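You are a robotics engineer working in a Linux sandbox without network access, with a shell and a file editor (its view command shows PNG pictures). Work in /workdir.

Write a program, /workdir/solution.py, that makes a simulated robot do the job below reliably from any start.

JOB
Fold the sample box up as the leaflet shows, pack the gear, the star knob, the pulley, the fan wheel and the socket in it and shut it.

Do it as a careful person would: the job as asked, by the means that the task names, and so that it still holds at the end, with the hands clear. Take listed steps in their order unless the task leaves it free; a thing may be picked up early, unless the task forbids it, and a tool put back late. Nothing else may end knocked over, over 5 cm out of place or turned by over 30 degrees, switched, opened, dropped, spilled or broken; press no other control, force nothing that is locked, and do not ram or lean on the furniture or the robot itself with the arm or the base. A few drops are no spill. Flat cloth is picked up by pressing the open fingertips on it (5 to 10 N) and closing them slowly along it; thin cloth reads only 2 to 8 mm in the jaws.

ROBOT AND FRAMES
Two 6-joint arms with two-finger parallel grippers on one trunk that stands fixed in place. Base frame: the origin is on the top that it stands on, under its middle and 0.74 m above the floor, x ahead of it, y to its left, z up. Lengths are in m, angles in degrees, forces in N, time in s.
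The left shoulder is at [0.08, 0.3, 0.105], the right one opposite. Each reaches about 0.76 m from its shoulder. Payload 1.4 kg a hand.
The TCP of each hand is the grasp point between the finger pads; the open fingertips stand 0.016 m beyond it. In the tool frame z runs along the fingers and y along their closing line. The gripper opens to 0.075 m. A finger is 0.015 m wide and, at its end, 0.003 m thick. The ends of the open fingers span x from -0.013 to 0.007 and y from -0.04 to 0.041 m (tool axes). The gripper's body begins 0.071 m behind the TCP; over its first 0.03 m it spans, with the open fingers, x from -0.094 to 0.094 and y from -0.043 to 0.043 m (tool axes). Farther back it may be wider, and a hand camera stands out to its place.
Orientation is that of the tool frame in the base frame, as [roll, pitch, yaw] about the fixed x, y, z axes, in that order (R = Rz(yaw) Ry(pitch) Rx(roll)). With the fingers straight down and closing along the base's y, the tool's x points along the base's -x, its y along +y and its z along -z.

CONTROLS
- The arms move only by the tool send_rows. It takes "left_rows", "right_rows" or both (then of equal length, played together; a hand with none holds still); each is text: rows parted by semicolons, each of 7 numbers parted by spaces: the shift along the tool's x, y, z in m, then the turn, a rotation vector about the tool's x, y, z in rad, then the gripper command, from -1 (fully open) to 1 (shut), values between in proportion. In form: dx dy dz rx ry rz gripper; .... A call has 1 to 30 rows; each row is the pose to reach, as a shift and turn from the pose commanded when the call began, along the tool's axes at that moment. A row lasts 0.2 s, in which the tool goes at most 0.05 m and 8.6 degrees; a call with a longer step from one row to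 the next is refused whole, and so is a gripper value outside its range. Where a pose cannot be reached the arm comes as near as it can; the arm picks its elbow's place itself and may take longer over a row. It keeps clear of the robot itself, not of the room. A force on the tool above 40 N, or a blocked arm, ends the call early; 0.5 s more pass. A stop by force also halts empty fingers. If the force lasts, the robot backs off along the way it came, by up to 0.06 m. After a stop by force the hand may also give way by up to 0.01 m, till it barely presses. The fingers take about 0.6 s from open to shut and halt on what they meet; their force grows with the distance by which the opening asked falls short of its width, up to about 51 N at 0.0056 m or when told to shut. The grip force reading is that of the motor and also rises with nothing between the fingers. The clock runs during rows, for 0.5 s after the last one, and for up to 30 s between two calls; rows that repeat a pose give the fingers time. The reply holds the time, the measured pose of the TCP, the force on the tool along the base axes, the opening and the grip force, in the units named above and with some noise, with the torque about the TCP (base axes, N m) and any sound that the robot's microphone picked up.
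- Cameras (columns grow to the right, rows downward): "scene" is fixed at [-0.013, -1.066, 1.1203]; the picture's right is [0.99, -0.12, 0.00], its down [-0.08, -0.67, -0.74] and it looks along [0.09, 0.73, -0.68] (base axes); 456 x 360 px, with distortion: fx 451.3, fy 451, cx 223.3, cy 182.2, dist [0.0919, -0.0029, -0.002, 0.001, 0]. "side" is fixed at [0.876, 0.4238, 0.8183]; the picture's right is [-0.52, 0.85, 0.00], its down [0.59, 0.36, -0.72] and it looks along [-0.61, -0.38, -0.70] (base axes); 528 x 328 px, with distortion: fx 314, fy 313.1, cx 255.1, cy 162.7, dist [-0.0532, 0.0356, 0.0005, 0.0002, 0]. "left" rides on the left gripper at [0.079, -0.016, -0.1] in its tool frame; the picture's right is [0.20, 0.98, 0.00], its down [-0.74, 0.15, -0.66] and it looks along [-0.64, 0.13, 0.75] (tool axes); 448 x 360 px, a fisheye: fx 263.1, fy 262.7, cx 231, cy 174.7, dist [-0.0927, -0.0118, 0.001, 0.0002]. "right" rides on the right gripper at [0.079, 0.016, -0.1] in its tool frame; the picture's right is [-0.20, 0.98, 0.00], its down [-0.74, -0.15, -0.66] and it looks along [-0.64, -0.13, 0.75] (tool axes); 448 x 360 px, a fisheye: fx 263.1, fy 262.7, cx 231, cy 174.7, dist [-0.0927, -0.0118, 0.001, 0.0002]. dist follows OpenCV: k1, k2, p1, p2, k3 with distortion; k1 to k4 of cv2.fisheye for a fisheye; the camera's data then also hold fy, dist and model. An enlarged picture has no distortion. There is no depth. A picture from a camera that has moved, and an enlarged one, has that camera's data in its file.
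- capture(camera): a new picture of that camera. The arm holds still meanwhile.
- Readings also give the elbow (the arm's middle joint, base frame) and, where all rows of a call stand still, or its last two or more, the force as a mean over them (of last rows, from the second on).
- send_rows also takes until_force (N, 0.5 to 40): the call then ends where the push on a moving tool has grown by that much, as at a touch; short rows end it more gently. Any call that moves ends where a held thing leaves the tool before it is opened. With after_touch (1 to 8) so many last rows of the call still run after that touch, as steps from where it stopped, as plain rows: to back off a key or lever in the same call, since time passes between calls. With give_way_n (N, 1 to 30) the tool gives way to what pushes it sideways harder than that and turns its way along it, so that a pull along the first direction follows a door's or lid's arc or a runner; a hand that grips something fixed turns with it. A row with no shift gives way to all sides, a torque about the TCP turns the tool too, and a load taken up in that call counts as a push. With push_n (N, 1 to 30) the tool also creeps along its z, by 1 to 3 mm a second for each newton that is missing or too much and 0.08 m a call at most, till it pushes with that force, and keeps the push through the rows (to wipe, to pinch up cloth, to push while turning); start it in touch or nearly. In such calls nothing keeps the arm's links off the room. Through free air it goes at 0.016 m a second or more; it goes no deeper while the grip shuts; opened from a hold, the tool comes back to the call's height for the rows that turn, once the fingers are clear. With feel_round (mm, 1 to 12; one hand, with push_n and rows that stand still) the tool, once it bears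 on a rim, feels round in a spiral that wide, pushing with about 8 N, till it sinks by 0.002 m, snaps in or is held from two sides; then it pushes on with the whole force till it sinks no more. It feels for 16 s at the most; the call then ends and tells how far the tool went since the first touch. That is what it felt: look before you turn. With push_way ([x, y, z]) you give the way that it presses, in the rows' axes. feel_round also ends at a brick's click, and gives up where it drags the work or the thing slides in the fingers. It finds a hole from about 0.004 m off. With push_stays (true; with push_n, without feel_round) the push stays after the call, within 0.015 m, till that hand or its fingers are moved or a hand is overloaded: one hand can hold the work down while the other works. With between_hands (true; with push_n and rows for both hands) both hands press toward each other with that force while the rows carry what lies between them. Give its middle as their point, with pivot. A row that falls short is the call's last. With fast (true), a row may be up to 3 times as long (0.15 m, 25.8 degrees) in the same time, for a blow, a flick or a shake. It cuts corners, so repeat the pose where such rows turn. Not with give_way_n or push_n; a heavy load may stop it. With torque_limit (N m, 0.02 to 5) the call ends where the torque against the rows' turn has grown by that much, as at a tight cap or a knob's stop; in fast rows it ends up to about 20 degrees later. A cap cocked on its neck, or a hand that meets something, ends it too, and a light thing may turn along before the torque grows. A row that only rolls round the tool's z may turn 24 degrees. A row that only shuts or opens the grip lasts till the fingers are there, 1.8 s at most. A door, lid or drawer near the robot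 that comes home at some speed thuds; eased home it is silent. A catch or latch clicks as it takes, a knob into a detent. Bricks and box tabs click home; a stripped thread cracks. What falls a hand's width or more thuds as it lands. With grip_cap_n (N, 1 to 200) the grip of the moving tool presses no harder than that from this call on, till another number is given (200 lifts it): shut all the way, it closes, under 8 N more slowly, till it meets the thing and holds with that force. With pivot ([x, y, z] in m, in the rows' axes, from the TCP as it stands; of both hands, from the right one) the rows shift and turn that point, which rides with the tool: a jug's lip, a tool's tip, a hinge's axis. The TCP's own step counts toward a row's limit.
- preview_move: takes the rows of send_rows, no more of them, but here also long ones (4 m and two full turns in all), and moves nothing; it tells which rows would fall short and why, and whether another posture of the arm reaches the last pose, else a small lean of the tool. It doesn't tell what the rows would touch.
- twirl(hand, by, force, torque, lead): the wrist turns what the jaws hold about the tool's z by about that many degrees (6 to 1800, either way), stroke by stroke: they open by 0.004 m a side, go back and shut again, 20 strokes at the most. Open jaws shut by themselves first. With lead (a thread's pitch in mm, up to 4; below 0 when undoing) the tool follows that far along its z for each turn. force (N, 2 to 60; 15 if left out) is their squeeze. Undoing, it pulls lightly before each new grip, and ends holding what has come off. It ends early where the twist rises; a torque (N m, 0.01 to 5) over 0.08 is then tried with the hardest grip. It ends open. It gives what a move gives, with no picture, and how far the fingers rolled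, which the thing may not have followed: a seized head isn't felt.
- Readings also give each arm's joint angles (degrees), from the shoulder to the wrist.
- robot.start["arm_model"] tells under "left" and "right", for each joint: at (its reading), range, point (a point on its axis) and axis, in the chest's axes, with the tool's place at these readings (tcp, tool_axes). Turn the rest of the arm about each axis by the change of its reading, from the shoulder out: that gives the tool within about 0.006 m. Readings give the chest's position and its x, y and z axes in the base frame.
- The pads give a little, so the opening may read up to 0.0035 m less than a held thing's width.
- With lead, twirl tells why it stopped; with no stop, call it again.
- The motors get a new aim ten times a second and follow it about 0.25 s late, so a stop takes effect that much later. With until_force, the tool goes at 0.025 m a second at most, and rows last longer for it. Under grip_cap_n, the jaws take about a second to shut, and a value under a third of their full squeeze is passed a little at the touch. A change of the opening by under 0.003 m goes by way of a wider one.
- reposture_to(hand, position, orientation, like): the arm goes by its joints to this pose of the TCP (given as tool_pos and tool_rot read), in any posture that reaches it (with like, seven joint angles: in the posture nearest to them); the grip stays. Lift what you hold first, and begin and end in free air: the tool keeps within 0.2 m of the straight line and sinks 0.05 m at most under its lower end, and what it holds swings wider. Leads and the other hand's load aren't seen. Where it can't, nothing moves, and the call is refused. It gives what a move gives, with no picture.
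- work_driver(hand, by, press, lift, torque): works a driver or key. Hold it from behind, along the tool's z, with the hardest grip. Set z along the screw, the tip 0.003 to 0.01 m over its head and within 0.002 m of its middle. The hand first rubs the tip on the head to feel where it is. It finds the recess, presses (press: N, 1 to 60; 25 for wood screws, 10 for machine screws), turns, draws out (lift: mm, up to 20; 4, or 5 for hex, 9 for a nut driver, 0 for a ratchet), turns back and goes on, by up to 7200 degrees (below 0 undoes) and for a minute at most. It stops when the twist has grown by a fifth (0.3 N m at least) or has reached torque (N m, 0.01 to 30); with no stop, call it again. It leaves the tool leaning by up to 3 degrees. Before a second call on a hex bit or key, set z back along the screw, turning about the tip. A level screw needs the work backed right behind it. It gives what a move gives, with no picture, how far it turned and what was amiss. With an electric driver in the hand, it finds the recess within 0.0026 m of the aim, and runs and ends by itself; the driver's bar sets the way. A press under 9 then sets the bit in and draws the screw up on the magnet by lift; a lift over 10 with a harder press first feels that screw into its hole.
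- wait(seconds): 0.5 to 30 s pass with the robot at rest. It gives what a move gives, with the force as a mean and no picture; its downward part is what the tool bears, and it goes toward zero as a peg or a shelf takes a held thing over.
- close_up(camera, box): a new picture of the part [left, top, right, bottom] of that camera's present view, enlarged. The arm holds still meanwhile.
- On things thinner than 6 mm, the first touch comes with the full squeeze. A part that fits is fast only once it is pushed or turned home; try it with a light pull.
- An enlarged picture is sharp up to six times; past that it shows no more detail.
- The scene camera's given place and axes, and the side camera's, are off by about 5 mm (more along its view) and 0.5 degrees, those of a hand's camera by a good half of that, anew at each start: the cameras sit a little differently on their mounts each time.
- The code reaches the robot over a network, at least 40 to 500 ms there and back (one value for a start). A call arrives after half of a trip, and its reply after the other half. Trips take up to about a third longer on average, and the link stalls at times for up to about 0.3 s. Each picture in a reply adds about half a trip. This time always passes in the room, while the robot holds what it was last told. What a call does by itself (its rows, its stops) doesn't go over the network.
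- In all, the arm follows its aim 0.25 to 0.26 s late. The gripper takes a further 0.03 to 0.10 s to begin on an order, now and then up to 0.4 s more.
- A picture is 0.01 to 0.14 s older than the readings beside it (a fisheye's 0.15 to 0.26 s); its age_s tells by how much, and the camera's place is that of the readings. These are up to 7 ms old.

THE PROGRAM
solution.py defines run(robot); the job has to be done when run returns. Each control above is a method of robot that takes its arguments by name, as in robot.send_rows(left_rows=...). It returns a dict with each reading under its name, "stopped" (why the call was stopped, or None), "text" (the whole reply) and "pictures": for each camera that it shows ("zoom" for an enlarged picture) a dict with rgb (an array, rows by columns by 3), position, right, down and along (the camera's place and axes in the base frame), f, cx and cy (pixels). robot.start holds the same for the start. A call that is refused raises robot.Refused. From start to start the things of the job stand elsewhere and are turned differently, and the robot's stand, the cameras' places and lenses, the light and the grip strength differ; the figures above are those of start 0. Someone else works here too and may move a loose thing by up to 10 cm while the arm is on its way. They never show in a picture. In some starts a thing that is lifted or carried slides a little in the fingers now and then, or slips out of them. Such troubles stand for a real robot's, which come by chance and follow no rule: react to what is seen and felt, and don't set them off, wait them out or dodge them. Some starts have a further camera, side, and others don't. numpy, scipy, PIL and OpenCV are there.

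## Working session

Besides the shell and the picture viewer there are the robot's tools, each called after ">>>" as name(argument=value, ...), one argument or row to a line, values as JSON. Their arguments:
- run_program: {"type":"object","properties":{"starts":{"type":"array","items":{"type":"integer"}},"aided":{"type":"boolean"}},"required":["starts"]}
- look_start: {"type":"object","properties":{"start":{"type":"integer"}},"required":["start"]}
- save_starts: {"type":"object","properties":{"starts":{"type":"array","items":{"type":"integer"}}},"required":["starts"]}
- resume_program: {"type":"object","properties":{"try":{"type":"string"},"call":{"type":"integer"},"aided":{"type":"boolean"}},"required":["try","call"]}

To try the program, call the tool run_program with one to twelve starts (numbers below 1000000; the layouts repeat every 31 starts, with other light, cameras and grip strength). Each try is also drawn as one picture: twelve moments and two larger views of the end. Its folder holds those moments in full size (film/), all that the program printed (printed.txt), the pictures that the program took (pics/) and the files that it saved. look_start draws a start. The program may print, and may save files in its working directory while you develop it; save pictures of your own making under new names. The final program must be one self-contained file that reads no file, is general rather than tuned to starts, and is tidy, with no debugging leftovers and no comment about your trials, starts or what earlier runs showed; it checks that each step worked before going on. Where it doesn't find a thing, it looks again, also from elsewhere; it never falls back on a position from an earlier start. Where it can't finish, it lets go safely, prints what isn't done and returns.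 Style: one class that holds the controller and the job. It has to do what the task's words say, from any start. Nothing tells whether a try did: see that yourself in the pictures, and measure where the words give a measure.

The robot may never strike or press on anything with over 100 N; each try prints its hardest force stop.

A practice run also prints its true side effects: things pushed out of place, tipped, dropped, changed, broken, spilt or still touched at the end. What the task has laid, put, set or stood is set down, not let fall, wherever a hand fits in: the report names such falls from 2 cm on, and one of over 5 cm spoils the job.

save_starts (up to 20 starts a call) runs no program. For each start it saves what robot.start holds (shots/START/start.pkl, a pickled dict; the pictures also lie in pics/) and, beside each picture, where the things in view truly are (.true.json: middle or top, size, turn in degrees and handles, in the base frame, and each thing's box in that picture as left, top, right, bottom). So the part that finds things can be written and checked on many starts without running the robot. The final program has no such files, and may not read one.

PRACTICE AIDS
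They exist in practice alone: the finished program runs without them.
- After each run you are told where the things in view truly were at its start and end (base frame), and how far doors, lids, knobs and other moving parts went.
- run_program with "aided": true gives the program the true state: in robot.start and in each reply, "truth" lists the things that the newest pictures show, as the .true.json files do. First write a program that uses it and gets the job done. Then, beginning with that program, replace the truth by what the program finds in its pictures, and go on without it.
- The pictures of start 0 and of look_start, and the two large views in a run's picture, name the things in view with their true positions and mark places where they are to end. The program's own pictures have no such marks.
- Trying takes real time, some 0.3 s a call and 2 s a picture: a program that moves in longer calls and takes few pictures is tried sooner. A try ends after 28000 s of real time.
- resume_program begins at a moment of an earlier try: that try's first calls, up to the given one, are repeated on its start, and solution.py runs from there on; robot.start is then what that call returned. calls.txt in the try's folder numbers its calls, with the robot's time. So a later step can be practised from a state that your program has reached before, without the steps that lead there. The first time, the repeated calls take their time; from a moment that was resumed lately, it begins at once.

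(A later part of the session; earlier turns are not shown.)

```bash
cd /workdir && cat src/e_fold.py
```

```text
    # ------------------------------------------------------------ folding
    # A step first yields its plan, without moving. Resumed with the hands in place, it does the work.

    def prise(self, name):
        """Lifts a flat panel's edge: one finger presses the card down, the other one nips the edge and rolls up."""
        p = PANELS[name]
        across = cross(p.out, Z)

        def jaws(roll, width, side, along, press=0, shut=False):
            anchor = p.hinge + across * along + p.out * (reach_of(name) - 70) + Z * CARD / 2
            middle = anchor + (p.out * cos(roll) + Z * sin(roll)) * width / 2
            return Way(tool(middle, p.out * sin(roll) - Z * cos(roll), side * across), 0 if shut else width, -press * Z)

        def raised(way, height):
            return way._replace(pose=shifted(way.pose, height * Z))

        options = [Option((28 - top) / 20 + abs(along) / 200, hand,
                          [raised(jaws(0, OPEN, side, along), HOVER), jaws(-3, OPEN, side, along), jaws(top, OPEN, side, along)],
                          (side, along, top))
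                   for hand, side, along, top in product(HANDS, (1, -1), (0, 25, -25), (28, 22))]
        plan = self.alone(options, [self.obstacles(family(name))], {name: 23.0})
        yield plan._replace(mishaps=[{name: angle} for angle in range(0, 34, 3)])
        hand, (side, along, top) = plan.work.hand, plan.work.choice
        self.follow(hand, [raised(jaws(-3.5, OPEN, side, along), 8)])
        for roll, press, shrink in [(13, 20, 3)] + [(top, 28, 9)] * 3:
            self.follow(hand, [raised(jaws(-3.5, OPEN, side, along), 3)], dwell=0)
            self.follow(hand, [raised(jaws(-3.5, OPEN, side, along), 1), raised(jaws(-3.5, OPEN, side, along, 20), 1)], speed=5, dwell=0)
            self.aim[hand] = self.aim[hand]._replace(width=0)
            self.follow(hand, [raised(jaws(-3.3, 70, side, along, 20, True), 0.6)], dwell=4, grip_cap_n=11 if roll == top else 13)
            width = self.width(hand)
            self.follow(hand, [jaws(roll / 2, width - shrink / 3, side, along, press, True),
                               jaws(roll, width - shrink, side, along, press, True)], turn=4, dwell=0)
            self.note(f'nip {width:.1f} {self.width(hand):.1f} {self.reading[hand + "_grasp_force"]}')
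            held, slack = self.reading[f'{hand}_grasp_force'] > 3, min(self.width(hand) + 7, OPEN)
            self.aim[hand] = self.aim[hand]._replace(width=slack)
            self.follow(hand, [jaws(roll, slack, side, along, press), raised(jaws(roll, slack, side, along), 3)]
                        + [raised(jaws(roll, OPEN, side, along), 4)] * 2, dwell=0)
            if roll == top and held:
                break
        self.follow(hand, [raised(jaws(top / 2, OPEN, side, along), 30), plan.work.ways[0]], grip_cap_n=200)

    def push_over(self, name, top, seconds):
        """Folds a lifted panel past upright with one fingertip, so that it stays up when let go."""
        p = PANELS[name]
        across, far, start = cross(p.out, Z), reach_of(name), self.folds[name]
        overlap = np.clip(far * sin(start) - 4, 4, 10)

        def finger(angle, side, lean, slant, along, gap=0, load=1):
            def ray(a):
                return p.out * cos(a) + Z * sin(a)
            contact = max(angle, 99 - lean)
            spot = p.hinge + far * ray(angle) + CARD / 2 * ray(angle - 90) - overlap * ray(contact) + (2 + gap) * ray(contact - 90)
            force = crease_moment(name, max(angle, 90)) / (far - overlap) * ray(max(angle, 90) + 90)
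            fingers = -ray(90 - lean) * cos(slant) + across * sin(slant)
            return Way(tool(spot + across * along, fingers, side * across), 0, load * force)

        def above(way):
            return Way(shifted(way.pose, (HOVER - way.pose[2, 3]) * Z))

        options = []
        for grasp in product((1, -1), (12, 24, 2), (0, 18, -18), (0, 22, -22)):
            first = finger(start, *grasp, 10)
            cost = abs(grasp[1] - 12) / 100 + abs(grasp[2]) / 120 + abs(grasp[3]) / 300
            options += [Option(cost, hand, [above(first), first, finger(80, *grasp), finger(top, *grasp)], grasp) for hand in HANDS]
        middle = np.array([0, 195 if p.parent == 'lid' else 0, 0])
        spots = [(middle - p.out * back + across * along)[:2] for back, along in ((40, 0), (40, 30), (40, -30), (20, 35), (20, -35))]
        rest = sprung_back(top)
        result = {**dict.fromkeys(family(name), -6.0), name: rest}
        plan = self.with_holder(options, [self.obstacles(family(name))], result, spots, [{name: 90}, {name: top}])
        yield plan
        hand, grasp = plan.work.hand, plan.work.choice
        self.follow(hand, [finger(start, *grasp, 10, 0)], dwell=0)
        self.follow(hand, [finger(start, *grasp, 0, 0)] + [finger(a, *grasp) for a in np.linspace(start, 95, 9)])
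        load = self.trim(hand)
        if top > 95:
            self.follow(hand, [finger(a, *grasp, 0, load) for a in np.linspace(95, top, 9)[1:]])
            self.trim(hand)
        self.note('over', hand)
        self.call('wait', seconds=seconds)
        self.follow(hand, [finger(a, *grasp, 3, 0) for a in np.linspace(top, rest - 20, 6)] + [above(finger(rest - 20, *grasp, 8))])

    def stand_up(self, name, top, seconds):
        return self.prise(name) if self.folds[name] < LIFTED else self.push_over(name, top, seconds)

    def fold_ear(self, name, top, seconds=3):
        """Swings an ear inward, past square, with the edge of the shut fingers."""
        p = PANELS[name]
        swing = np.sign(p.hinge[0] * p.hinge[1])
        start, free, poses = self.folds[name] - 6, sprung_back(top) - 12, {}

        def finger(angle, turn, share, lead, slant, gap=0, load=1):
            if angle not in poses:
                side = self.folds[p.parent] - 7 * sin(min(angle, 90))
                poses[angle] = panel_poses({**self.folds, p.parent: side, name: angle})[name]
            inward = poses[angle][:3, 2]
            lean = np.interp(angle, [45, 115], [lead, 0])
            T = tool((0, 0, 0), -np.sign(p.hinge[0]) * X * sin(lean) + Y * sin(slant) - Z, heading(turn + swing * share * angle))
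            thickness = (apply(T, FINGER_CORNERS) @ inward).max()
            spot = apply(poses[angle], p.hinge * (0.89, 1, 1) + 38 * p.out - (CARD / 2 + thickness + gap) * Z)
            return Way(shifted(T, spot), 0, load * inward * crease_moment(name, angle) / 38)

        def above(way):
            return Way(shifted(way.pose, (HOVER + 8 - way.pose[2, 3]) * Z))

        options = []
        for grasp in product(range(0, 360, 30), (0, 0.5, 1), (28, 18), (0, 15, -15)):
            ways = [finger(start, *grasp, 12)] + [finger(max(a, start), *grasp) for a in (30, 60, min(top - 20, 100), top)]
            blunt = sum(max(0, -way.pose[:3, 0] @ unit(way.force)) * weight for way, weight in zip(ways, (3, 3, 2, 1, 1)))
            cost = blunt / 12 + (28 - grasp[2]) / 40 + abs(grasp[3]) / 100
            options += [Option(cost, hand, [above(ways[0])] + ways + [above(finger(free, *grasp, 5))], grasp) for hand in HANDS]
        spots = [(-np.sign(p.hinge[0]) * x, y) for x, y in ((45, 35), (45, 55), (20, 50), (50, 20))]
        plan = self.with_holder(options, [self.obstacles([name])], {name: sprung_back(top + 6)}, spots, [{name: 100}])
        yield plan
        hand, grasp = plan.work.hand, plan.work.choice
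        poses.clear()
        self.follow(hand, [finger(start, *grasp, 12, 0)] + [finger(a, *grasp) for a in np.linspace(start, top, 16)])
        self.note('over', hand)
        self.call('wait', seconds=seconds)
        self.follow(hand, [finger(a, *grasp, 3, 0) for a in np.linspace(top, free, 6)] + [above(finger(free, *grasp, 5))])

    def slide(self, goal):
        """Takes the box by a wall that stands, lowers the tray if it is tilted and slides it to a pose on the table."""
        walls = [name for name in ('left side', 'right side', 'front wall') if self.folds[name] > 65]
        move, tilt, level = inv(self.box) @ goal, self.folds['floor'], {'floor': 0.0}

        def floor(angle):
            return panel_poses({**self.folds, 'floor': angle})['floor']

        options = []
        for name, along, side, slant, hand in product(walls, (0, 30, -30), (1, -1), (0, 15, -15, 30, -30), HANDS):
            p = PANELS[name]
            across = cross(p.out, Z)
            middle = p.hinge + across * along + 22 * Z + p.out * (33 * cos(self.folds[name]) - 3.3 * (name == 'front wall'))
            grasp = tool(middle, across * sin(slant) - Z * cos(slant), side * across)
            over = grasp @ pose(p=-55 * Z)
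            ways = [Way(T, 36) for T in (floor(tilt) @ over, floor(tilt) @ grasp, grasp, move @ grasp, move @ over)]
            options.append(Option(abs(along) / 300 + abs(slant) / 100, hand, ways, (name, along, side, slant)))
        tray = family('left side') + family('right side') + family('front wall')
        scenes = [self.obstacles(tray + ['floor'])] * 2 + [self.obstacles(tray, level), self.obstacles(tray, level, move)]
        plan = self.alone(options, scenes, {})
        yield plan
        hand, grasp, tilt = plan.work.hand, plan.work.ways[2].pose, self.folds['floor']
        self.park(OTHER[hand])
        self.follow(hand, [plan.work.ways[0], Way(floor(tilt) @ grasp, 36)])
        self.grip(hand, 0, 25)
        self.note('pinch', hand)
        if self.width(hand) < 0.7:
            raise Trouble('the wall was missed')
        lowering = [Way(floor(angle) @ grasp) for angle in np.arange(tilt, 0, -6)]
        there = inv(self.box) @ goal @ grasp
        self.follow(hand, lowering + [Way(shifted(grasp, 3 * Z)), Way(shifted(there, 3 * Z)), Way(there)], speed=14, turn=4)
        self.parts, self.box, self.folds['floor'] = self.parts_with_box_at(goal), goal, 0.0
        self.grip(hand, 36, dwell=1)
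        self.follow(hand, [Way(grasp @ pose(p=-55 * Z), 36)])

    def at_front(self, route, result):
        """The plan for work on the front wall, with the floor held down. route(side, slant, along) gives the ways."""
        options = []
        for grasp in product((1, -1), (0, 15, 30, 40, -15, -30, -40), (0, 20, -20)):
            options += [Option(abs(grasp[1]) / 150 + abs(grasp[2]) / 200, hand, route(*grasp), grasp) for hand in HANDS]
        scene = self.obstacles(family('front wall') + ['left front ear', 'right front ear'])
        return self.with_holder(options, [scene], result, [(0, 50), (35, 50), (-35, 50)], [], leans=(15, 30, 42))

    def crease_front(self, top=118):
        """Takes the overhanging inner wall between the jaws and bends it up, so that it will roll over later."""
        def bending(lean, hook, *grasp, spare=0):
            inner = np.array([0, -114, 3.5 + spare])
            width = max(9, (inner - PANELS['wall top'].hinge - 48.8 * ray(hook)) @ leaning(90, lean + 90) + 1.5 + spare)
            return astride(inner, lean, width, (spare == 0) * (2.5 * sin(hook) * Y - 4 * Z), *grasp)

        def route(*grasp):
            fork, loose = bending(50, 0, *grasp, spare=7), bending(20, 58, *grasp, spare=4)
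            bend = [bending(*stage, *grasp) for stage in ((50, 0), (35, 30), (15, 60), (0, 84), (-15, 104), (90 - top, top))]
            return [moved(fork, 50 * Z - 62 * Y), moved(fork, -62 * Y), fork, *bend,
                    bending(0, 84, *grasp, spare=2), loose, moved(loose, 70 * ray(60))]

        plan = self.at_front(route, {'wall top': 55.0, 'inner wall': 3.0})
        yield plan
        hand, ways = plan.work.hand, plan.work.ways
        self.follow(hand, ways[1:3], grip_cap_n=25)
        self.follow(hand, ways[3:-3], speed=8)
        self.note('bend', hand)
        self.follow(hand, ways[-3:])

    def raise_front(self):
        """Pushes the overhanging front wall up against the ears."""
        def lifting(wall, *grasp, gap=0):
            contact = max(wall, 45)
            inner = PANELS['front wall'].hinge + 45.2 * ray(wall) - 9 * ray(contact) + (4 + gap) * ray(contact - 90)
            return astride(inner, 45, 0, 5.5 * (gap == 0) * ray(contact + 90), *grasp)

        def route(*grasp):
            near, free = lifting(0, *grasp, gap=10), lifting(42, *grasp, gap=8)
            return ([moved(near, (0, y, z)) for y, z in ((-65, 65), (-55, 25), (-18, 0), (0, 0))]
                    + [lifting(wall, *grasp) for wall in np.linspace(0, 96, 8)] + [free, moved(free, 30 * Z - 45 * Y)])

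        plan = self.at_front(route, {'front wall': 48.0})
        yield plan
        hand, ways = plan.work.hand, plan.work.ways
        self.follow(hand, ways[1:4])
        self.follow(hand, ways[4:-2], speed=8)
        self.trim(hand, 2)
        self.note('lift', hand)
        self.follow(hand, ways[-2:], speed=12)

    def roll_front(self, width=33):
        """One finger holds the front wall upright while the other one rolls the inner wall over. Then its tabs are pressed home."""
        rolled = self.folds['wall top'] + self.folds['inner wall'] > 150

        def jaws(y, z, lean, push, press, *grasp):
            return astride(np.array([0, y, z]) + leaning(90, lean + 90) * width, lean, width, push * Y - press * Z, *grasp)

        def route(*grasp):
            stages = [(-142, 54, 45, 0, 0), (-130, 40, 45, 0, 0), (-98, 38, 45, 1.5, 0.5), (-81.5, 37.5, 45, 2.5, 1), (-83.5, 37.5, 30, 1, 2),
                      (-85, 37.5, 15, 0.5, 3), (-86.5, 37.5, 4, 0, 4), (-87, 34, 0, 0, 5), (-86.5, 30, 0, 0.5, 5), (-84, 25, 0, 1, 5)]
            return [jaws(*stage, *grasp) for stage in ([(-89, 70, 0, 0, 0), (-89, 30, 0, 0, 0)] if rolled else stages) + [(-80, 14, 0, 2, 3), (-79, 7, 0, 0, 0)]]

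        plan = self.at_front(route, dict.fromkeys(TRAY, 90.0))
        unrolled = [{'front wall': wall, 'wall top': top, 'inner wall': inner}
                    for wall, top, inner in product((35, 45, 55), (45, 55), (5, 20, 35, 50))]
        yield plan._replace(mishaps=unrolled + [{**plan.result, 'wall top': 72.0, 'inner wall': 106.0}])
        hand, ways, (side, slant, along), clicks = plan.work.hand, plan.work.ways, plan.work.choice, self.clicks
        if not rolled:
            self.follow(hand, ways[1:4], speed=8, grip_cap_n=25)
            self.trim(hand, 2)
            self.note('upright', hand)
            for way in ways[4:-2]:
                self.follow(hand, [way], speed=5, turn=4)
                self.note('roll', hand)
                if self.tip(hand)[2, 3] > way.pose[2, 3] + 7:
                    raise Trouble('the inner wall is caught on the ears')
        self.follow(hand, ways[-3:], speed=6)
        self.note('down', hand)
        pinch = shifted(ways[-1].pose, -9 * Y)
        for force in (8, 6, 12):
            self.follow(hand, [Way(pinch)], dwell=5, grip_cap_n=50)
            self.note('shut', hand)
            self.grip(hand, 0, force)
            self.note('eased', hand)
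            self.follow(hand, [Way(shifted(pinch, -2 * Z), 0, -(8 + force) * Z)], dwell=3)
            self.note('dragged', hand)
            self.follow(hand, [Way(pinch)], dwell=0)
            self.grip(hand, 30)
            if self.clicks > clicks:
                break
            self.follow(hand, [Way(shifted(pinch, 3 * Z), 30)])
        for x in (along, 35, -35):
            press = astride(np.array([0, -72, 48]), 0, 0, -22 * Z, side, slant, x)
            hover = Way(shifted(press.pose, 16 * Z))
            self.follow(hand, [hover._replace(width=self.aim[hand].width), hover, hover])
            self.follow(hand, [Way(press.pose), press], speed=4, dwell=3)
            self.note('press', hand)
            self.follow(hand, [Way(press.pose), Way(shifted(press.pose, 35 * Z))])
            if self.clicks >= clicks + 2:
                self.locked = set(TRAY)
                return
        raise Trouble('the tabs have not clicked home')

    def fold_back(self, top=92):
        """Holds the back wall down and swings the overhanging tray up against it. The tray stays tilted."""
        def tilted(angle):
            return {'floor': angle, 'back wall': angle}

        def finger(angle, lean, side, slant, along, gap=0):
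            contact = max(angle, 90 - lean)
            spot = PANELS['floor'].hinge + 154.5 * ray(angle) - 16 * ray(contact) + (4 + gap) * ray(contact - 90) + along * X
            push = 2.0 * (gap == 0) * ray(contact + 90)
            return Way(tool(spot, leaning(90, lean) * cos(slant) + X * sin(slant), side * X), 0, push)

        options = []
        for grasp in product((62, 52), (1, -1), (0, 15, 30, 42, -15, -30, -42), (0, 25, -25)):
            first = finger(0, *grasp, 10)
            ways = [Way(shifted(first.pose, 45 * Z - 45 * Y)), first] + [finger(a, *grasp) for a in (30, 60, top)]
            cost = (62 - grasp[0]) / 50 + abs(grasp[2]) / 150 + abs(grasp[3]) / 200
            options += [Option(cost, hand, ways, grasp) for hand in HANDS]
        tray = [name for name in PANELS if name not in family('back wall')]
        plan = self.with_holder(options, [self.obstacles(tray)], tilted(40.0), [(0, 110)], [tilted(70), tilted(top)],
                                leans=(20, 32, 44), towards=(180, 160, 200, 140, 220, 120, 240))
        yield plan
        hand, grasp = plan.work.hand, plan.work.choice
        self.follow(hand, [Way(shifted(plan.work.ways[1].pose, -30 * Y)), Way(plan.work.ways[1].pose)])
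        for angles in ((0, 10, 20, 30), (40, 50, 60), (70, 80, top)):
            self.follow(hand, [finger(a, *grasp) for a in angles], speed=14)
            self.note('lift', hand)
        self.call('wait', seconds=4)
        last = finger(35, *grasp, 10)
        self.follow(hand, [finger(a, *grasp, 1) for a in np.linspace(top, 42, 6)] + [last, Way(last.pose @ pose(p=-45 * Z))], speed=14)

    def shut_lid(self):
        """One hand holds the front wall down while the other one pushes the lid over; then the first one tucks the flap in."""
        back, lid, flap = (self.folds[name] for name in ('back wall', 'lid', 'lid flap'))
        if lid > 25:
            raise Trouble('the lid has sprung open again')

        def folds(back, lid, flap=flap):
            return {'back wall': back, 'lid': lid, 'lid flap': flap}

        def on(name, y, gap, *angles):
            T = panel_poses({**self.folds, **folds(*angles)})[name]
            return apply(T, (0, y, -gap)), T[:3, 2]

        def pushing(back, lid, y, width, load, *grasp, gap=0):
            spot, inward = on('lid', y, 2.5 + gap, back, lid)
            return astride(spot + leaning(90, 30) * width, -60, width, load * inward, *grasp)

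        def clasping(lid, push, *grasp):
            wall = np.array([0, 78.3, 33])
            span = wall - on('lid', 158, 0.5, 90, lid)[0]
            return astride(wall, np.degrees(np.arctan2(span[2], span[1])), np.linalg.norm(span), -push * Y - 4.5 * sin(lid) * Z, *grasp)

        def tucking(lid, flap, load, *grasp, gap=0):
            spot, inward = on('lid flap', 283, 0.5 + gap, 90, lid, flap)
            return astride(spot + leaning(90, 130) * 27, 40, 27, load * (inward - 0.5 * Z), *grasp)

        rising = [(a, lid + 6 * (a - back) / (80 - back)) for a in np.linspace(back, 80, 5)]
        stages = [(back, lid)] * 2 + [rising[2], rising[-1], (88, lid + 6), (90, 40), (90, 68)]

        def rear_route(*grasp):
            first = pushing(back, lid, 240, 0, 0, *grasp, gap=15)
            rise = [pushing(*stage, 240, 0, k / 4, *grasp) for k, stage in enumerate(rising)]
            over = [pushing(84, lid + 6, 200, 0, 1.5, *grasp), pushing(88, lid + 8, 162, 45, 2.4, *grasp), clasping(40, 5, *grasp)]
            return [Way(first.pose @ pose(p=-40 * Z)), first], rise, over, [clasping(a, 5, *grasp) for a in (54, 68)]

        def front_route(*grasp):
            hold = astride(np.array([0, -72.5, 49.5]), 45, 0, -16 * Z, *grasp)
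            around = [Way(shifted(hold.pose, d)) for d in (4 * Z, 6 * Z - 45 * Y, 70 * Z - 45 * Y)]
            return [Way(shifted(hold.pose, 30 * Z)), hold], around, astride(np.array([0, -52, 48]), 25, 0, -4 * Z, *grasp)

        rears, fronts = [], []
        for hand, grasp in product(HANDS, product((1, -1), (0, 15, 30, 42, -15, -30, -42), (0, 25, -25))):
            cost = abs(grasp[1]) / 150 + abs(grasp[2]) / 200
            start, rise, over, clasp = rear_route(*grasp)
            rears.append(Option(cost, hand, start + rise[2::2] + over[1:] + clasp[1:], grasp))
            start, around, press = front_route(*grasp)
            fronts.append(Option(cost, hand, start + [around[-1], tucking(81, 112, 0, *grasp), press], grasp))
        touched = ['lid', 'back wall', 'lid flap', 'front wall', 'wall top', 'inner wall', 'left front ear', 'right front ear']
        plan = self.paired(self.rate(rears, [self.obstacles(touched, folds(*stage)) for stage in stages]),
                           self.rate(fronts, [self.obstacles(touched)]), folds(88.0, 92.0, 88.0))
        inside = [folds(87, 83, 93), folds(87, 79, 98), folds(87, 88, 89)]
        outside = [folds(87, angle, flap + change) for angle, change in product((68, 62, 73, 78), (0, 14, -14))]
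        fallen = [folds(*angles) for angles in product((50, 65, 78), (30, 52), (flap, flap + 14))]
        yield plan._replace(mishaps=inside + outside + fallen)
        rear, front = plan.work, plan.hold
        (_, hold), around, press = front_route(*front.choice)
        start, rise, over, clasp = rear_route(*rear.choice)
        self.follow(rear.hand, start[1:] + rise, speed=14)
        self.note('rise', rear.hand)
        for way in over + clasp:
            self.follow(rear.hand, [way], speed=10)
            self.note('over', rear.hand)
        self.follow(rear.hand, [clasping(68, 0, *rear.choice)])
        self.note('relax', rear.hand)
        self.holder = None
        self.follow(front.hand, [Way(hold.pose)] + around, speed=14)
        self.folds.update(outside[0])
        self.look(outside)
        for deeper in (0, 5, 10):
            seen_lid, seen_flap = self.folds['back wall'] + self.folds['lid'] - 90, self.folds['lid flap']
            tuck = [(seen_lid, seen_flap, 0), (69, 85, 3), (70, 106 + deeper, 5), (72, 116 + deeper, 5.5), (77, 116 + deeper, 5), (81, 112, 4)]
            self.follow(front.hand, [tucking(*tuck[0], *front.choice, gap=22)])
            for stage in tuck:
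                self.follow(front.hand, [tucking(*stage, *front.choice)], speed=8)
                self.note('tuck', front.hand)
            self.follow(front.hand, [Way(self.aimed(front.hand).pose @ pose(p=-30 * Z), 27), around[-1]])
            self.note('free', front.hand)
            self.folds.update(inside[0])
            self.look(inside + outside)
            if self.folds['lid flap'] > 84:
                break
        else:
            raise Trouble('the flap has not gone in')
        self.follow(front.hand, [Way(shifted(press.pose, 45 * Z))])
        self.follow(front.hand, [press], speed=5, dwell=3, until_force=14)
        self.note('press', front.hand)
        self.follow(rear.hand, [Way(self.aimed(rear.hand).pose @ pose(p=-60 * Z), 48)])
        self.follow(front.hand, [Way(shifted(press.pose, 50 * Z))], speed=8)
```

```bash
cd /workdir && cat src/d_look.py src/f_pack.py devbot.py
```

```text
    # ------------------------------------------------------------ looking

    def camera(self, name):
        return self.eye(name, self.joints(name) if name in HANDS else None, self.arms, self.mounts)

    @staticmethod
    def eye(camera, q, arms, mounts):
        return mounts[camera] if q is None else forward(arms[camera], q) @ mounts[camera]

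    def view_of(self, camera, picture):
        balls = [FIXED_BALLS]
        for hand in HANDS:
            arm = np.c_[self.bulk(hand)[0], RADII + 3]
            balls.append(arm if hand != camera else arm[(BALLS[:, 0] < 3) | (BALLS[:, 3] > -90)])
            for side in (1, -1):
                finger = (FINGER_BALLS[:, :3] + self.width(hand) / 2 * Y) * (1, side, 1)
                balls.append(np.c_[apply(forward(self.arms[hand], self.joints(hand)), finger), FINGER_BALLS[:, 3]])
        return make_view(picture, self.camera(camera), self.greys[camera], np.vstack(balls))

    def shoot(self, camera, points=None):
        """A new view. That of a fixed camera is enlarged around the points, if there are any."""
        if camera in HANDS or points is None:
            return self.view_of(camera, self.call('capture', camera=camera)['pictures'][camera])
        lens = self.lenses[camera]
        size = np.array(lens['rgb'].shape[1::-1])
        uv = pixels(View(lens, self.mounts[camera], *[None] * 4), points)
        half = size / 2 * np.clip(((np.ptp(uv, axis=0) + 14) / size).max(), 1 / 6, 1)
        middle = np.clip((uv.min(0) + uv.max(0)) / 2, half, size - half)
        frame = [int(round(n)) for n in (*middle - half, *middle + half)]
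        return self.view_of(camera, self.call('close_up', camera=camera, box=frame)['pictures']['zoom'])

    def corners(self):
        return np.vstack([apply(T, p.outline) for T, p in zip(placed(self.box, self.folds), PANELS.values())])

    def box_views(self, zoom=True):
        """Views of the box from the fixed cameras and from the hands that face it. An arm that presses is bent."""
        corners = self.corners()
        facing = [hand for hand in HANDS if not self.aim[hand].force.any()
                  and (unit(apply(inv(self.camera(hand)), corners))[:, 2] > 0.75).mean() > 0.12]
        return [self.shoot(camera, corners if zoom else None) for camera in self.fixed + facing]

    def slack(self):
        """How far each fold may differ from what is believed."""
        slack = {name: 0.1 if abs(angle) < 3 or name in self.locked else 3 for name, angle in self.folds.items()}
        if self.folds['floor'] > 3:
            slack['back wall'] = 0.1
        return slack

    def best_fit(self, views, guesses):
        fits = [fit_box(views, guess, self.folds, self.slack(), (16, 10, 6, 4, 3)) for guess in guesses]
        return max(fits, key=lambda fit: fit[2])

    def survey(self):
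        """Finds the flat blank and calibrates on it, then finds the table's edge, the board and the parts."""
        for attempt in range(3):
            views = [self.look_at(WORK_MIDDLE + y * Y, 400) for y in (-120, 120) if attempt]
            self.with_both(self.park)
            self.box = find_blank(views + [self.shoot(camera) for camera in self.fixed])
            shots = self.photograph_blank()
            if self.calibrate(shots):
                break
        else:
            raise Trouble('the flat box was not found')
        views = [view._replace(pose=self.eye(camera, q, self.arms, self.mounts)) for camera, q, view in shots]
        self.outward, self.edge = find_table_edge(views, self.box)
        self.board = find_board(views)
        if self.board is None:
            raise Trouble('the board with the parts was not found')
        middle = np.r_[self.board.mean(0), BOARD_HEIGHT]
        views = [self.look_at(middle)] + [self.shoot(camera, np.c_[self.board, np.zeros(4)]) for camera in self.fixed]
        self.board = find_board(views)
        self.parts = {name: find_part(views, name, middle, 150, 2)[0] for name in SPOTS}

    def viewpoint(self, hand, target, lean, slant, roll, distance):
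        """The hand's pose that shows a point past the fingers."""
        out = unit((target - FOOT[hand]) * (1, 1, 0))
        R = tool((0, 0, 0), out * lean + cross(Z, out) * slant * SIGN[hand] - Z, -out)[:3, :3] @ spin(2, np.radians(roll * SIGN[hand]))
        return pose(R, target - R @ (np.array([79, 0, -116]) + unit((-0.36, 0, 0.93)) * distance))

    def look_at(self, target, distance=320):
        """A view of a point of the base frame from the hand that gets there best."""
        options = [Option(lean / 3 + abs(roll) / 300 + np.linalg.norm(target - FOOT[hand]) / 1000, hand,
                          [Way(inv(self.box) @ self.viewpoint(hand, target, lean, 0, roll, distance), OPEN)], None)
                   for hand, lean, roll in product(HANDS, (0, 0.25, 0.5, 0.8), (0, 45, -45, 90, -90))]
        option = self.alone(options, [self.obstacles()], {}).work
        self.let_go()
        self.clear_away(OTHER[option.hand], option)
        self.approach(option.hand, option.ways[0])
        return self.shoot(option.hand)

    def photograph_blank(self):
        """Shots (camera, its arm's joint angles, view) of the flat blank from postures that differ widely."""
        shots = []
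        for hand in HANDS:
            goals = [self.viewpoint(hand, apply(self.box, (0, y, 0)), *posture) for y, *posture in product(
                (-40, 40), (0, 0.3, 0.6, 0.9), (-0.6, -0.3, 0, 0.3, 0.6), range(-100, 101, 40), (230, 270, 320))]
            q = inverse(self.arms[hand], np.array(goals))
            q = q[(self.comfort(hand, q, OPEN, self.obstacles()) > 0.5) & (np.array(goals)[:, 2, 3] > 55)]
            heights = forward(self.arms[hand], q)[:, 2, 3]
            chosen = [self.joints(hand)]
            for _ in range(8 if len(q) else 0):
                chosen.append(q[(cdist(q, chosen).min(1) - heights / 200).argmax()])
            for posture in sorted(chosen[1:], key=lambda q: q[5]):
                if self.route(hand, posture, OPEN):
                    self.travel(hand, forward(self.arms[hand], posture), OPEN)
                    shots.append((hand, self.joints(hand), self.shoot(hand)))
            self.park(hand)
        around = np.vstack([self.corners() + 40 * heading(a) for a in (0, 90, 180, 270)])
        return shots + [(camera, None, self.shoot(camera, points)) for camera in self.fixed for points in (around, None)]

    def sightings(self, shots):
        """Where the shots show the blank and the fingers: (camera, joint angles, thing, its pose in the camera, weights)."""
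        def weights(information, *least):
            spread = inv(information + np.diag(np.repeat([1e-3, 10], 3))) + np.diag(np.repeat(least, 3) ** 2)
            return np.linalg.cholesky(inv(spread)).T

        sightings = []
        for camera, q, view in shots:
            guesses = likely_poses([view], self.folds, self.box[:3, 3], 64, bearing(self.box[:, 0]) + np.arange(-9, 10, 3))
            fits = [fit_outline(view, blank_edges, guess, (16, 12, 9, 6, 4, 3, 3)) for guess in guesses[:2] + [self.box]]
            blank, information, count = max(fits, key=lambda fit: fit[2])
            if count > 35:
                sightings.append((camera, q, 'blank', inv(view.pose) @ blank, weights(information / 4, 0.6, 0.003 if camera in HANDS else 0.015)))
        for hand in HANDS:
            views = [view for camera, _, view in shots if camera == hand]
            if views:
                light = np.max([cv2.GaussianBlur(np.float32(view.picture['rgb']).mean(-1), (0, 0), 0.6) for view in views], 0)
                view = views[0]._replace(pose=self.mounts[hand], card=-light / np.median(light))
                fingers, information, count = fit_outline(view, finger_edges, np.eye(4), (7, 5, 3, 2, 2))
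                if count > 28:
                    sightings.append((hand, np.zeros(6), 'fingers', inv(view.pose) @ fingers, weights(information * 2, 0.3, 0.002)))
        return sightings

    def calibrate(self, shots):
        """Fits the arms, the cameras' mounts and the blank's pose to the shots, if they agree.

        An arm's joints have offsets, and its foot is shifted and tilted; the errors about cancel at its first posture.
        """
        sightings, cameras = self.sightings(shots), list(self.mounts)
        doubt = np.concatenate([[0.005, 0.012, 0.01, 0.06, 0.04, 0.06, 15, 8, 8, 0.006, 0.005, 0.002] * 2, [20, 20, 3]]
                               + [np.array([5, 5, 9, 0.009, 0.009, 0.009]) * (0.4 if camera in HANDS else 1) for camera in cameras])

        def unpack(x):
            arms = {hand: Arm(SIGN[hand], NOMINAL[hand].foot @ nudge(v[6:] + FOOT_TILT), v[:6])
                    for hand, v in zip(HANDS, x[:24].reshape(2, 12))}
            mounts = {camera: self.mounts[camera] @ nudge(v) for camera, v in zip(cameras, x[27:].reshape(-1, 6))}
            return arms, self.box @ flat_pose(*x[24:27]), mounts

        def misses(scaled):
            arms, box, mounts = unpack(scaled * doubt)
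            rows = [scaled] + [((forward(arms[hand], q) - forward(NOMINAL[hand], q)) @ TIP_TO_TCP)[:3, 3] / 2
                               for hand, q in self.first_postures.items()]
            for camera, q, thing, sighted, weights in sightings:
                miss = inv(self.eye(camera, q, arms, mounts) @ sighted) @ box if thing == 'blank' else inv(mounts[camera] @ sighted)
                rows.append(weights @ np.r_[miss[:3, 3], to_rotvec(miss[:3, :3])])
            return np.concatenate(rows)

        fit = least_squares(misses, np.zeros(len(doubt)), loss='soft_l1', f_scale=3, max_nfev=12)
        fit = least_squares(misses, fit.x, loss='cauchy', f_scale=2.5, max_nfev=12)
        misfits = np.linalg.norm(fit.fun[len(doubt) + 6:].reshape(-1, 6), axis=1)
        agreeing = [sighting[0] for sighting, misfit in zip(sightings, misfits) if misfit < 7]
        self.note(f'calibration {len(shots)} {misfits} prior {np.linalg.norm(fit.x):.1f} {np.abs(fit.x).max():.1f}')
        if min(agreeing.count(hand) for hand in HANDS) < 4 or len(agreeing) < 0.7 * len(sightings) or np.abs(fit.x).max() > 7:
            return False
        self.arms, self.box, self.mounts = unpack(fit.x * doubt)
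        for hand in HANDS:
            self.aim[hand] = self.aim[hand]._replace(pose=forward(self.arms[hand], inverse(NOMINAL[hand], self.commanded[hand])))
        return True

    def understand(self, views, outcomes):
        """Fits the box to the views and tells how well. Its folds are one of the outcomes, most likely the first."""
        unsure, expected = outcomes[0] if outcomes else {}, self.folds
        movers = [name for name, swings in zip(NAMES, SWINGS[:, np.isin(NAMES, list(unsure))]) if swings.any()]

        def likelihood(outcome):
            surprise = max(abs(outcome[name] - angle) for name, angle in unsure.items())
            return evidence(views, box, {**folds, **outcome}, movers) - min(6, surprise / 3)

        for _ in range(3):
            box, folds, _ = fit_box(views, self.box, self.folds, {**self.slack(), **dict.fromkeys(unsure, 0.1)})
            self.folds = {**expected, **max(outcomes, key=likelihood)} if unsure else expected
            before = self.box
            self.box, self.folds, share = fit_box(views, box, self.folds, self.slack(), (4, 3, 3))
            if apart(before, self.box)[0] < 5:
                break
        return share

    def look(self, outcomes=()):
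        """Updates the box's pose and folds from new pictures. If it is not where it was, it is searched for."""
        before = self.box, self.folds
        for attempt in range(3):
            if self.understand(self.box_views(), outcomes) > 0.5:
                return
            self.box, self.folds = before
            if attempt:
                self.with_both(self.park)
            views = self.box_views(zoom=False)
            yaws = bearing(self.box[:, 0]) + np.arange(-60, 61, 4)
            self.box = self.best_fit(views, likely_poses(views, self.folds, self.box[:3, 3], 140, yaws))[0]
        raise Trouble('the box is not seen as it should be')

    # ------------------------------------------------------------ packing

    def support(self, point):
        """The height of what lies under a point."""
        if np.abs(apply(inv(self.box), point)[:2]).max() < 80:
            return CARD
        return BOARD_HEIGHT * (cv2.pointPolygonTest(self.board, tuple(map(float, point[:2])), True) > 0)

    def spot_part(self, name, views, middle, radius):
        """Notes where a part is, if it shows within a radius."""
        part, clear = find_part(views, name, middle, radius, max(1.5, radius / 90))
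        if clear > (0.15 if name == 'gear' else 0.3):
            middle = np.r_[part.place[:2], self.support(part.place)]
            self.parts[name] = find_part(views, name, middle, 20, 1.5)[0]
            return True
        return False

    def seek_part(self, name):
        """Looks for a part where it was last seen, then on the board and all over the table, from ever more places."""
        last, board = self.parts[name].place, np.r_[self.board.mean(0), BOARD_HEIGHT]
        for middle in (last, board, self.box[:3, 3], (board + self.box[:3, 3]) / 2):
            if self.spot_part(name, [self.look_at(middle)], middle, 160):
                return
        self.with_both(self.park)
        if not self.spot_part(name, [self.shoot(camera) for camera in self.fixed], np.array([250, 150, 0]), 400):
            raise Trouble(f'the {name} was not found')

    def packed(self, name):
        x, y, _ = apply(inv(self.box), self.parts[name].place)
        return abs(x) < 56 and -41 < y < 46

    def pack(self, name):
        """Takes a part from where it lies and sets it down at its spot in the box."""
        def lying():
            part = self.parts[name]
            return apply(inv(self.box), part.place), part.yaw - bearing(self.box[:, 0])

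        def over(point, turn, lean, height, width):
            return Way(tool(point + (2.5 + 6 * sin(lean) + height) * Z, leaning(turn + 180, lean), heading(turn)), width)

        (place, yaw), spot = lying(), np.array([*SPOTS[name], CARD])
        turns = yaw + np.arange(0, 360, 90 if name == 'socket' else 20)
        scene, leans = [self.obstacles([name])], (0, 12, 24, 36)
        picks = self.rate([Option(abs(lean - 12) / 80, hand, [over(place, turn, lean, h, 66) for h in (58, 0)], (turn, lean))
                           for hand, turn, lean in product(HANDS, turns, leans)], scene)
        puts = self.rate([Option(0, hand, [over(spot, turn, lean, h, 48) for h in (58, 0)], (turn, lean))
                          for hand, turn, lean in product(HANDS, range(0, 360, 15), leans)], scene)
        pairs = []
        for pick, put in product(picks, puts):
            swing, tilt = np.abs((np.subtract(pick.option.choice, put.option.choice) + 180) % 360 - 180)
            if pick.option.hand == put.option.hand and tilt < 15:
                pairs.append((min(pick.merit, put.merit + 0.4) + put.merit / 4 - swing / 900 - tilt / 30, pick.option, put.option))
        if not pairs:
            raise Trouble('no posture was found for the arm')
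        merit, pick, put = max(pairs, key=lambda pair: pair[0])
        yield Plan(merit, pick, None, {})
        hand, (turn, lean), planned = pick.hand, pick.choice, self.parts[name].place
        if not self.spot_part(name, [self.shoot(hand)], planned, 30) or np.linalg.norm(self.parts[name].place - planned) > 15:
            self.seek_part(name)
            raise Trouble(f'the {name} has been moved')
        place, now = lying()
        turn += ((now - yaw + 90) % 180 - 90) * (name == 'socket')
        self.follow(hand, [over(place, turn, lean, height, 66) for height in (35, 6, 0)], speed=12)
        self.grip(hand, 0, CARRY_GRIP, dwell=4)
        self.note('picked', hand)
        self.load = name
        self.follow(hand, [over(place, turn, lean, 58, 0)], dwell=0)
        self.check_load(hand)
        self.clear_away(OTHER[hand], put)
        self.approach(hand, put.ways[0]._replace(width=0))
        self.check_load(hand)
        self.follow(hand, [over(spot, *put.choice, height + 20 * abs(sin(lean - put.choice[1])), 0) for height in (8, 0.5)], speed=10)
        self.parts[name], self.load, width = Part(apply(self.box, spot), 0), None, self.width(hand) + 11
        self.note('put', hand)
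        self.grip(hand, width, CARRY_GRIP)
        self.follow(hand, [over(spot, *put.choice, height, width) for height in (20, 65)])
        if not self.spot_part(name, [self.shoot(hand)], self.parts[name].place, 30):
            self.seek_part(name)

    def check_load(self, hand):
        if self.width(hand) < 20:
            raise Trouble(f'the {self.load} is not in the hand')
import os
os.environ.setdefault('OMP_NUM_THREADS','1');os.environ.setdefault('OPENBLAS_NUM_THREADS','1')
import sys,pickle,time,json,traceback
sys.path.insert(0,'/workdir')
from core import *
import core
cv2.setNumThreads(1)
np.set_printoptions(formatter={'float_kind':lambda v:'%.0f'%v if abs(v)>=20 else '%.1f'%v},linewidth=200)
def short(n): return ''.join(w[0] for w in n.split())
def slim(r): return {k:v for k,v in r.items() if k not in('pictures','truth','text','arm_model')}
def true_box(T,folds):
    "box pose (or None) and the folds that the truth T (dict by name) tells"
    T={k[11:]:t for k,t in T.items() if k.startswith('sample box')}
    ang={k:t['now'] for k,t in T.items() if 'now' in t}
    if '' not in T: return None,ang
    f={**folds,**ang};tilt=T['']['tilt'] if T['']['tilt']>2 and f['back wall']>10 and T['']['centre'][2]>.005 else 0.
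    P=panel_poses({**f,'floor':tilt});A=[apply(P['floor'],(0,0,1.5))[:2]];B=[T['']['centre'][:2]];y0=T['']['yaw'];ang['floor']=tilt
    if tilt>20 and f['lid']<5: ang['back wall']=tilt;ang['lid']=0.
    for k in('left side','right side','front wall','back wall'):
        if k in T: A.append(apply(P['floor'],PANELS[k].hinge)[:2]);B.append(T[k]['pivot'][:2])
    A=np.array(A);B=np.array(B)*1e3
    x=least_squares(lambda x:np.r_[((A@spin(2,np.radians(x[2]))[:2,:2].T+x[:2]-B)/.3).ravel(),(x[2]-y0)/.3],[*B[0],y0]).x
    if T['']['tilt']>1 and not tilt: ang['TILT']=T['']['tilt']
    return flat_pose(*x),ang
def errs(box,folds,tb,ang,least=3):
    o=''
    if tb is not None: D=inv(tb)@box;o='box %s %.1f '%(D[:2,3],bearing(D[:,0]))
    return o+' '.join('%s%+d'%(short(k),folds[k]-v) for k,v in ang.items() if k in folds and abs(folds[k]-v)>least)
class Stop(Exception): pass
class Dev(BoxPacker):
    cheat=False;quiet=True;notepics=True;until=None;tmax=1e9
    def __init__(s,robot,prev=None,n=None):
        s.n=0;s.log=[];s.looks=[];s.truth={};s.fresh={};s.seen={};s.t0=time.time();s.c0=time.process_time()
        if prev:
            s.robot=robot;L=pickle.load(open(f'/workdir/runs/{prev}/log.pkl','rb'));s.restore([l for l in L['calls'] if l['n']==n][0]['state']);s.n=n
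            for h in HANDS:
                A=s.arms[h];q=inverse(A,s.aim[h].pose);T=forward(A,inverse(NOMINAL[h],s.commanded[h]))
                if apart(forward(A,q+give(A,q,s.aim[h].force)),T)[0]>2: s.aim[h]=Way(T,s.reading[h+'_width']*1e3);print('aim reset',h)
        else:
            BoxPacker.__init__(s,robot);s.seen={t['name']:t for t in robot.start.get('truth') or []}
            s.log.append(dict(n=0,control='start',r=slim(robot.start),truth=robot.start.get('truth'),pics={c:{k:v for k,v in p.items() if k!='rgb'} for c,p in robot.start['pictures'].items()}))
    def state(s):
        d={k:v for k,v in s.__dict__.items() if k not in('robot','log','looks','t0','c0','lenses','reading','fresh','seen','cheat','notepics','until','tmax')}
        return pickle.dumps(d|dict(reading=slim(s.reading),lenses={c:{**p,'rgb':p['rgb'].shape} for c,p in s.lenses.items()}))
    def restore(s,state):
        s.__dict__.update(pickle.loads(state));s.lenses={c:{**p,'rgb':np.broadcast_to(np.uint8(0),p['rgb'])} for c,p in s.lenses.items()}
    def snap(s):
        if s.log: s.log[-1]['state']=s.state()
    def call(s,control,**a):
        if s.log and 'state' not in s.log[-1]: s.snap()
        if s.reading['time']>s.tmax: raise Stop
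        r=BoxPacker.call(s,control,**a);s.n+=1
        s.fresh={t['name']:t for t in r.get('truth') or []}
        if control in('capture','close_up'): s.seen.update(s.fresh)
        s.log.append(dict(n=s.n,control=control,camera=a.get('camera'),r=slim(s.reading),truth=r.get('truth') if control in('capture','close_up') else None,pics={c:{k:v for k,v in p.items() if k!='rgb'} for c,p in (r.get('pictures') or {}).items()}))
        for t in r['text'].split('\n'):
            if not t.startswith(('left_','right_','time','chest','left joints','right joints','stops so far')) and t.strip() and (control in('send_rows','wait') or 'command' in t or 'heard' in t or 'force' in t): print('  >>',s.n,t[:160])
        return r
    def save(s): s.snap();pickle.dump(dict(calls=s.log,looks=s.looks),open('log.pkl','wb'));print('end n %d t %.0f real %.0f cpu %.0f'%(s.n,s.reading['time'],time.time()-s.t0,time.process_time()-s.c0))
    def mark(s,t):
        s.last=t;s.snap();print('== MARK',s.n,t,'t=%.0f cpu=%.0f'%(s.reading['time'],time.process_time()-s.c0))
        if t==s.until: raise Stop
    def changes(s,T):
        tb,ang=true_box(T,{**s.folds,**s.truth});ch={k:v for k,v in ang.items() if abs(v-s.truth.get(k,0))>1.5};s.truth.update(ch);o=''
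        if tb is not None and s.box is not None:
            D=inv(s.box)@tb
            if apart(D,np.eye(4))[0]>2.5 or apart(D,np.eye(4))[1]>1.5: o='moved %s %.0f '%(D[:2,3],bearing(D[:,0]))
        return tb,ang,o+' '.join('%s=%d'%(short(k),v) for k,v in sorted(ch.items()))
    def look(s,*a,**k):
        rec=dict(n=s.n,state=s.state(),a=a,k=k);s.looks.append(rec);s.seen={};before=s.box;c=time.process_time();fail=None
        try:
            if s.cheat: s.share=s.understand(s.box_views(),a[0] if a else ())
            else: BoxPacker.look(s,*a,**k)
        except Trouble as e: fail=e
        now,s.box=s.box,before;tb,ang,o=s.changes(s.seen);s.box=now;rec.update(last=s.n,box=tb,folds=ang)
        print(s.n,'look',o,'| err',errs(s.box,s.folds,tb,ang),'share %.2f cpu %.1f'%(getattr(s,'share',0),time.process_time()-c))
        if s.cheat:
            if tb is not None: s.box=tb
            s.folds.update({k:v for k,v in ang.items() if k in PANELS})
        if fail: raise fail
    def understand(s,*a,**k):
        s.share=BoxPacker.understand(s,*a,**k);return s.share
    def survey(s):
        BoxPacker.survey(s);tb,ang,_=s.changes(s.seen);T=s.seen
        print('survey',errs(s.box,s.folds,tb,ang),'edge %.0f %.0f'%(bearing(s.outward),s.edge),'at',s.box[:2,3],'%.0f'%bearing(s.box[:,0]),s.fixed)
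        print('  offsets',*((np.degrees(s.arms[h].offsets),s.arms[h].foot[:3,3]-FOOT[h]) for h in HANDS))
        if 'sample board' in T: print('  board',s.board.mean(0)-np.array(T['sample board']['centre'][:2])*1e3,s.part_errs())
        s.mark('survey')
    def part_errs(s,names=None):
        return ' '.join('%s %s'%(short(k),p.place[:2]-np.array(s.seen[k]['centre'][:2])*1e3)+(' yaw %.0f'%((p.yaw-s.seen[k]['yaw']+90)%180-90) if k=='socket' else '') for k,p in s.parts.items() if k in s.seen and (not names or k in names))
    def spot_part(s,name,views,middle,radius):
        r=BoxPacker.spot_part(s,name,views,middle,radius);t=s.seen.get(name)
        print(s.n,'spot',name,r,s.part_errs([name]),t and ('in box %s z %s tilt %s'%(apply(inv(s.box),np.array(t['centre'])*1e3)[:2],t['foot_top_z'],t['tilt'])));return r
    def note(s,txt,hand=None,pic=True):
        o=''
        if hand:
            T=s.tip(hand);o='%s at %s lag %s F %s w %.1f '%(hand[0],T[:3,3],s.aimed(hand).pose[:3,3]-T[:3,3],np.array(s.reading[hand+'_ft_force'])@s.box[:3,:3],s.width(hand))
            if pic and s.notepics:
                c=s.fixed[-1];p=s.lenses[c];size=np.array(p['rgb'].shape[1::-1]);uv=pixels(View(p,s.mounts[c],*[None]*4),s.corners())
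                half=size/2*np.clip(((np.ptp(uv,axis=0)+14)/size).max(),1/6,1);mid=np.clip((uv.min(0)+uv.max(0))/2,half,size-half)
                s.call('close_up',camera=c,box=[int(round(n)) for n in(*mid-half,*mid+half)]);o+=s.changes(s.fresh)[2]
        print(s.n,txt,o)
    def take_up(s,plan):
        w,h=plan.work,plan.hold
        print('  plan %s m%.2f: %s %s'%(' '.join(map(short,plan.result)),plan.merit,w.hand[0],w.choice),'| %s %s %s'%(h.hand[0],h.choice,h.ways[1].pose[:2,3]) if h else '')
        BoxPacker.take_up(s,plan)
        if s.holder: print('  holder',s.holder[0],'z %.1f'%s.tip(s.holder)[2,3],'lean %.0f'%np.degrees(np.arccos(-s.tip(s.holder)[2,2])),'F',np.array(s.reading[s.holder+'_ft_force']))
    def go(s,first=0):
        out=sys.stdout
        if s.quiet: sys.stdout=open('dev.txt','w',buffering=1)
        s.end='?'
        try:
            if s.board is None: s.survey()
            for stage in s.stages()[first:]: s.work_through(*stage)
            s.end='DONE';s.back_off()
            s.with_both(s.park)
        except Stop: s.end='stopped'
        except Trouble as e: s.end='TROUBLE %s'%e
        except Exception as e: traceback.print_exc(file=sys.stdout);s.end='CRASH %r'%e
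        finally: print(s.end);s.save();sys.stdout=out;print(s.end,'after',getattr(s,'last',None))
def why(s,options,scenes,n=6):
    out=[]
    for o in options:
        q=inverse(s.arms[o.hand],s.box@np.array([w.pose for w in o.ways]))
        sc=[s.comfort(o.hand,q[k:k+1],o.ways[k].width,scenes[min(k,len(scenes)-1)])[0] for k in range(len(q))];k=int(np.argmin(sc))
        b=ball_centres(s.arms[o.hand],q[k]);low=b[:,2]-RADII
        out.append((min(sc),o.hand,o.choice,'way',k,np.degrees(q[k]).round(),'post %.0f low %.0f hand %.0f'%((np.hypot(b[:,0],b[:,1])-RADII-np.where(low<120,55,30)).min(),low.min(),hand_gap((s.box@o.ways[k].pose)[None],o.ways[k].width,scenes[min(k,len(scenes)-1)])[0]),np.round(sc,1)))
    for x in sorted(out,key=lambda x:-x[0])[:n]: print('     ',*x[1:])
```

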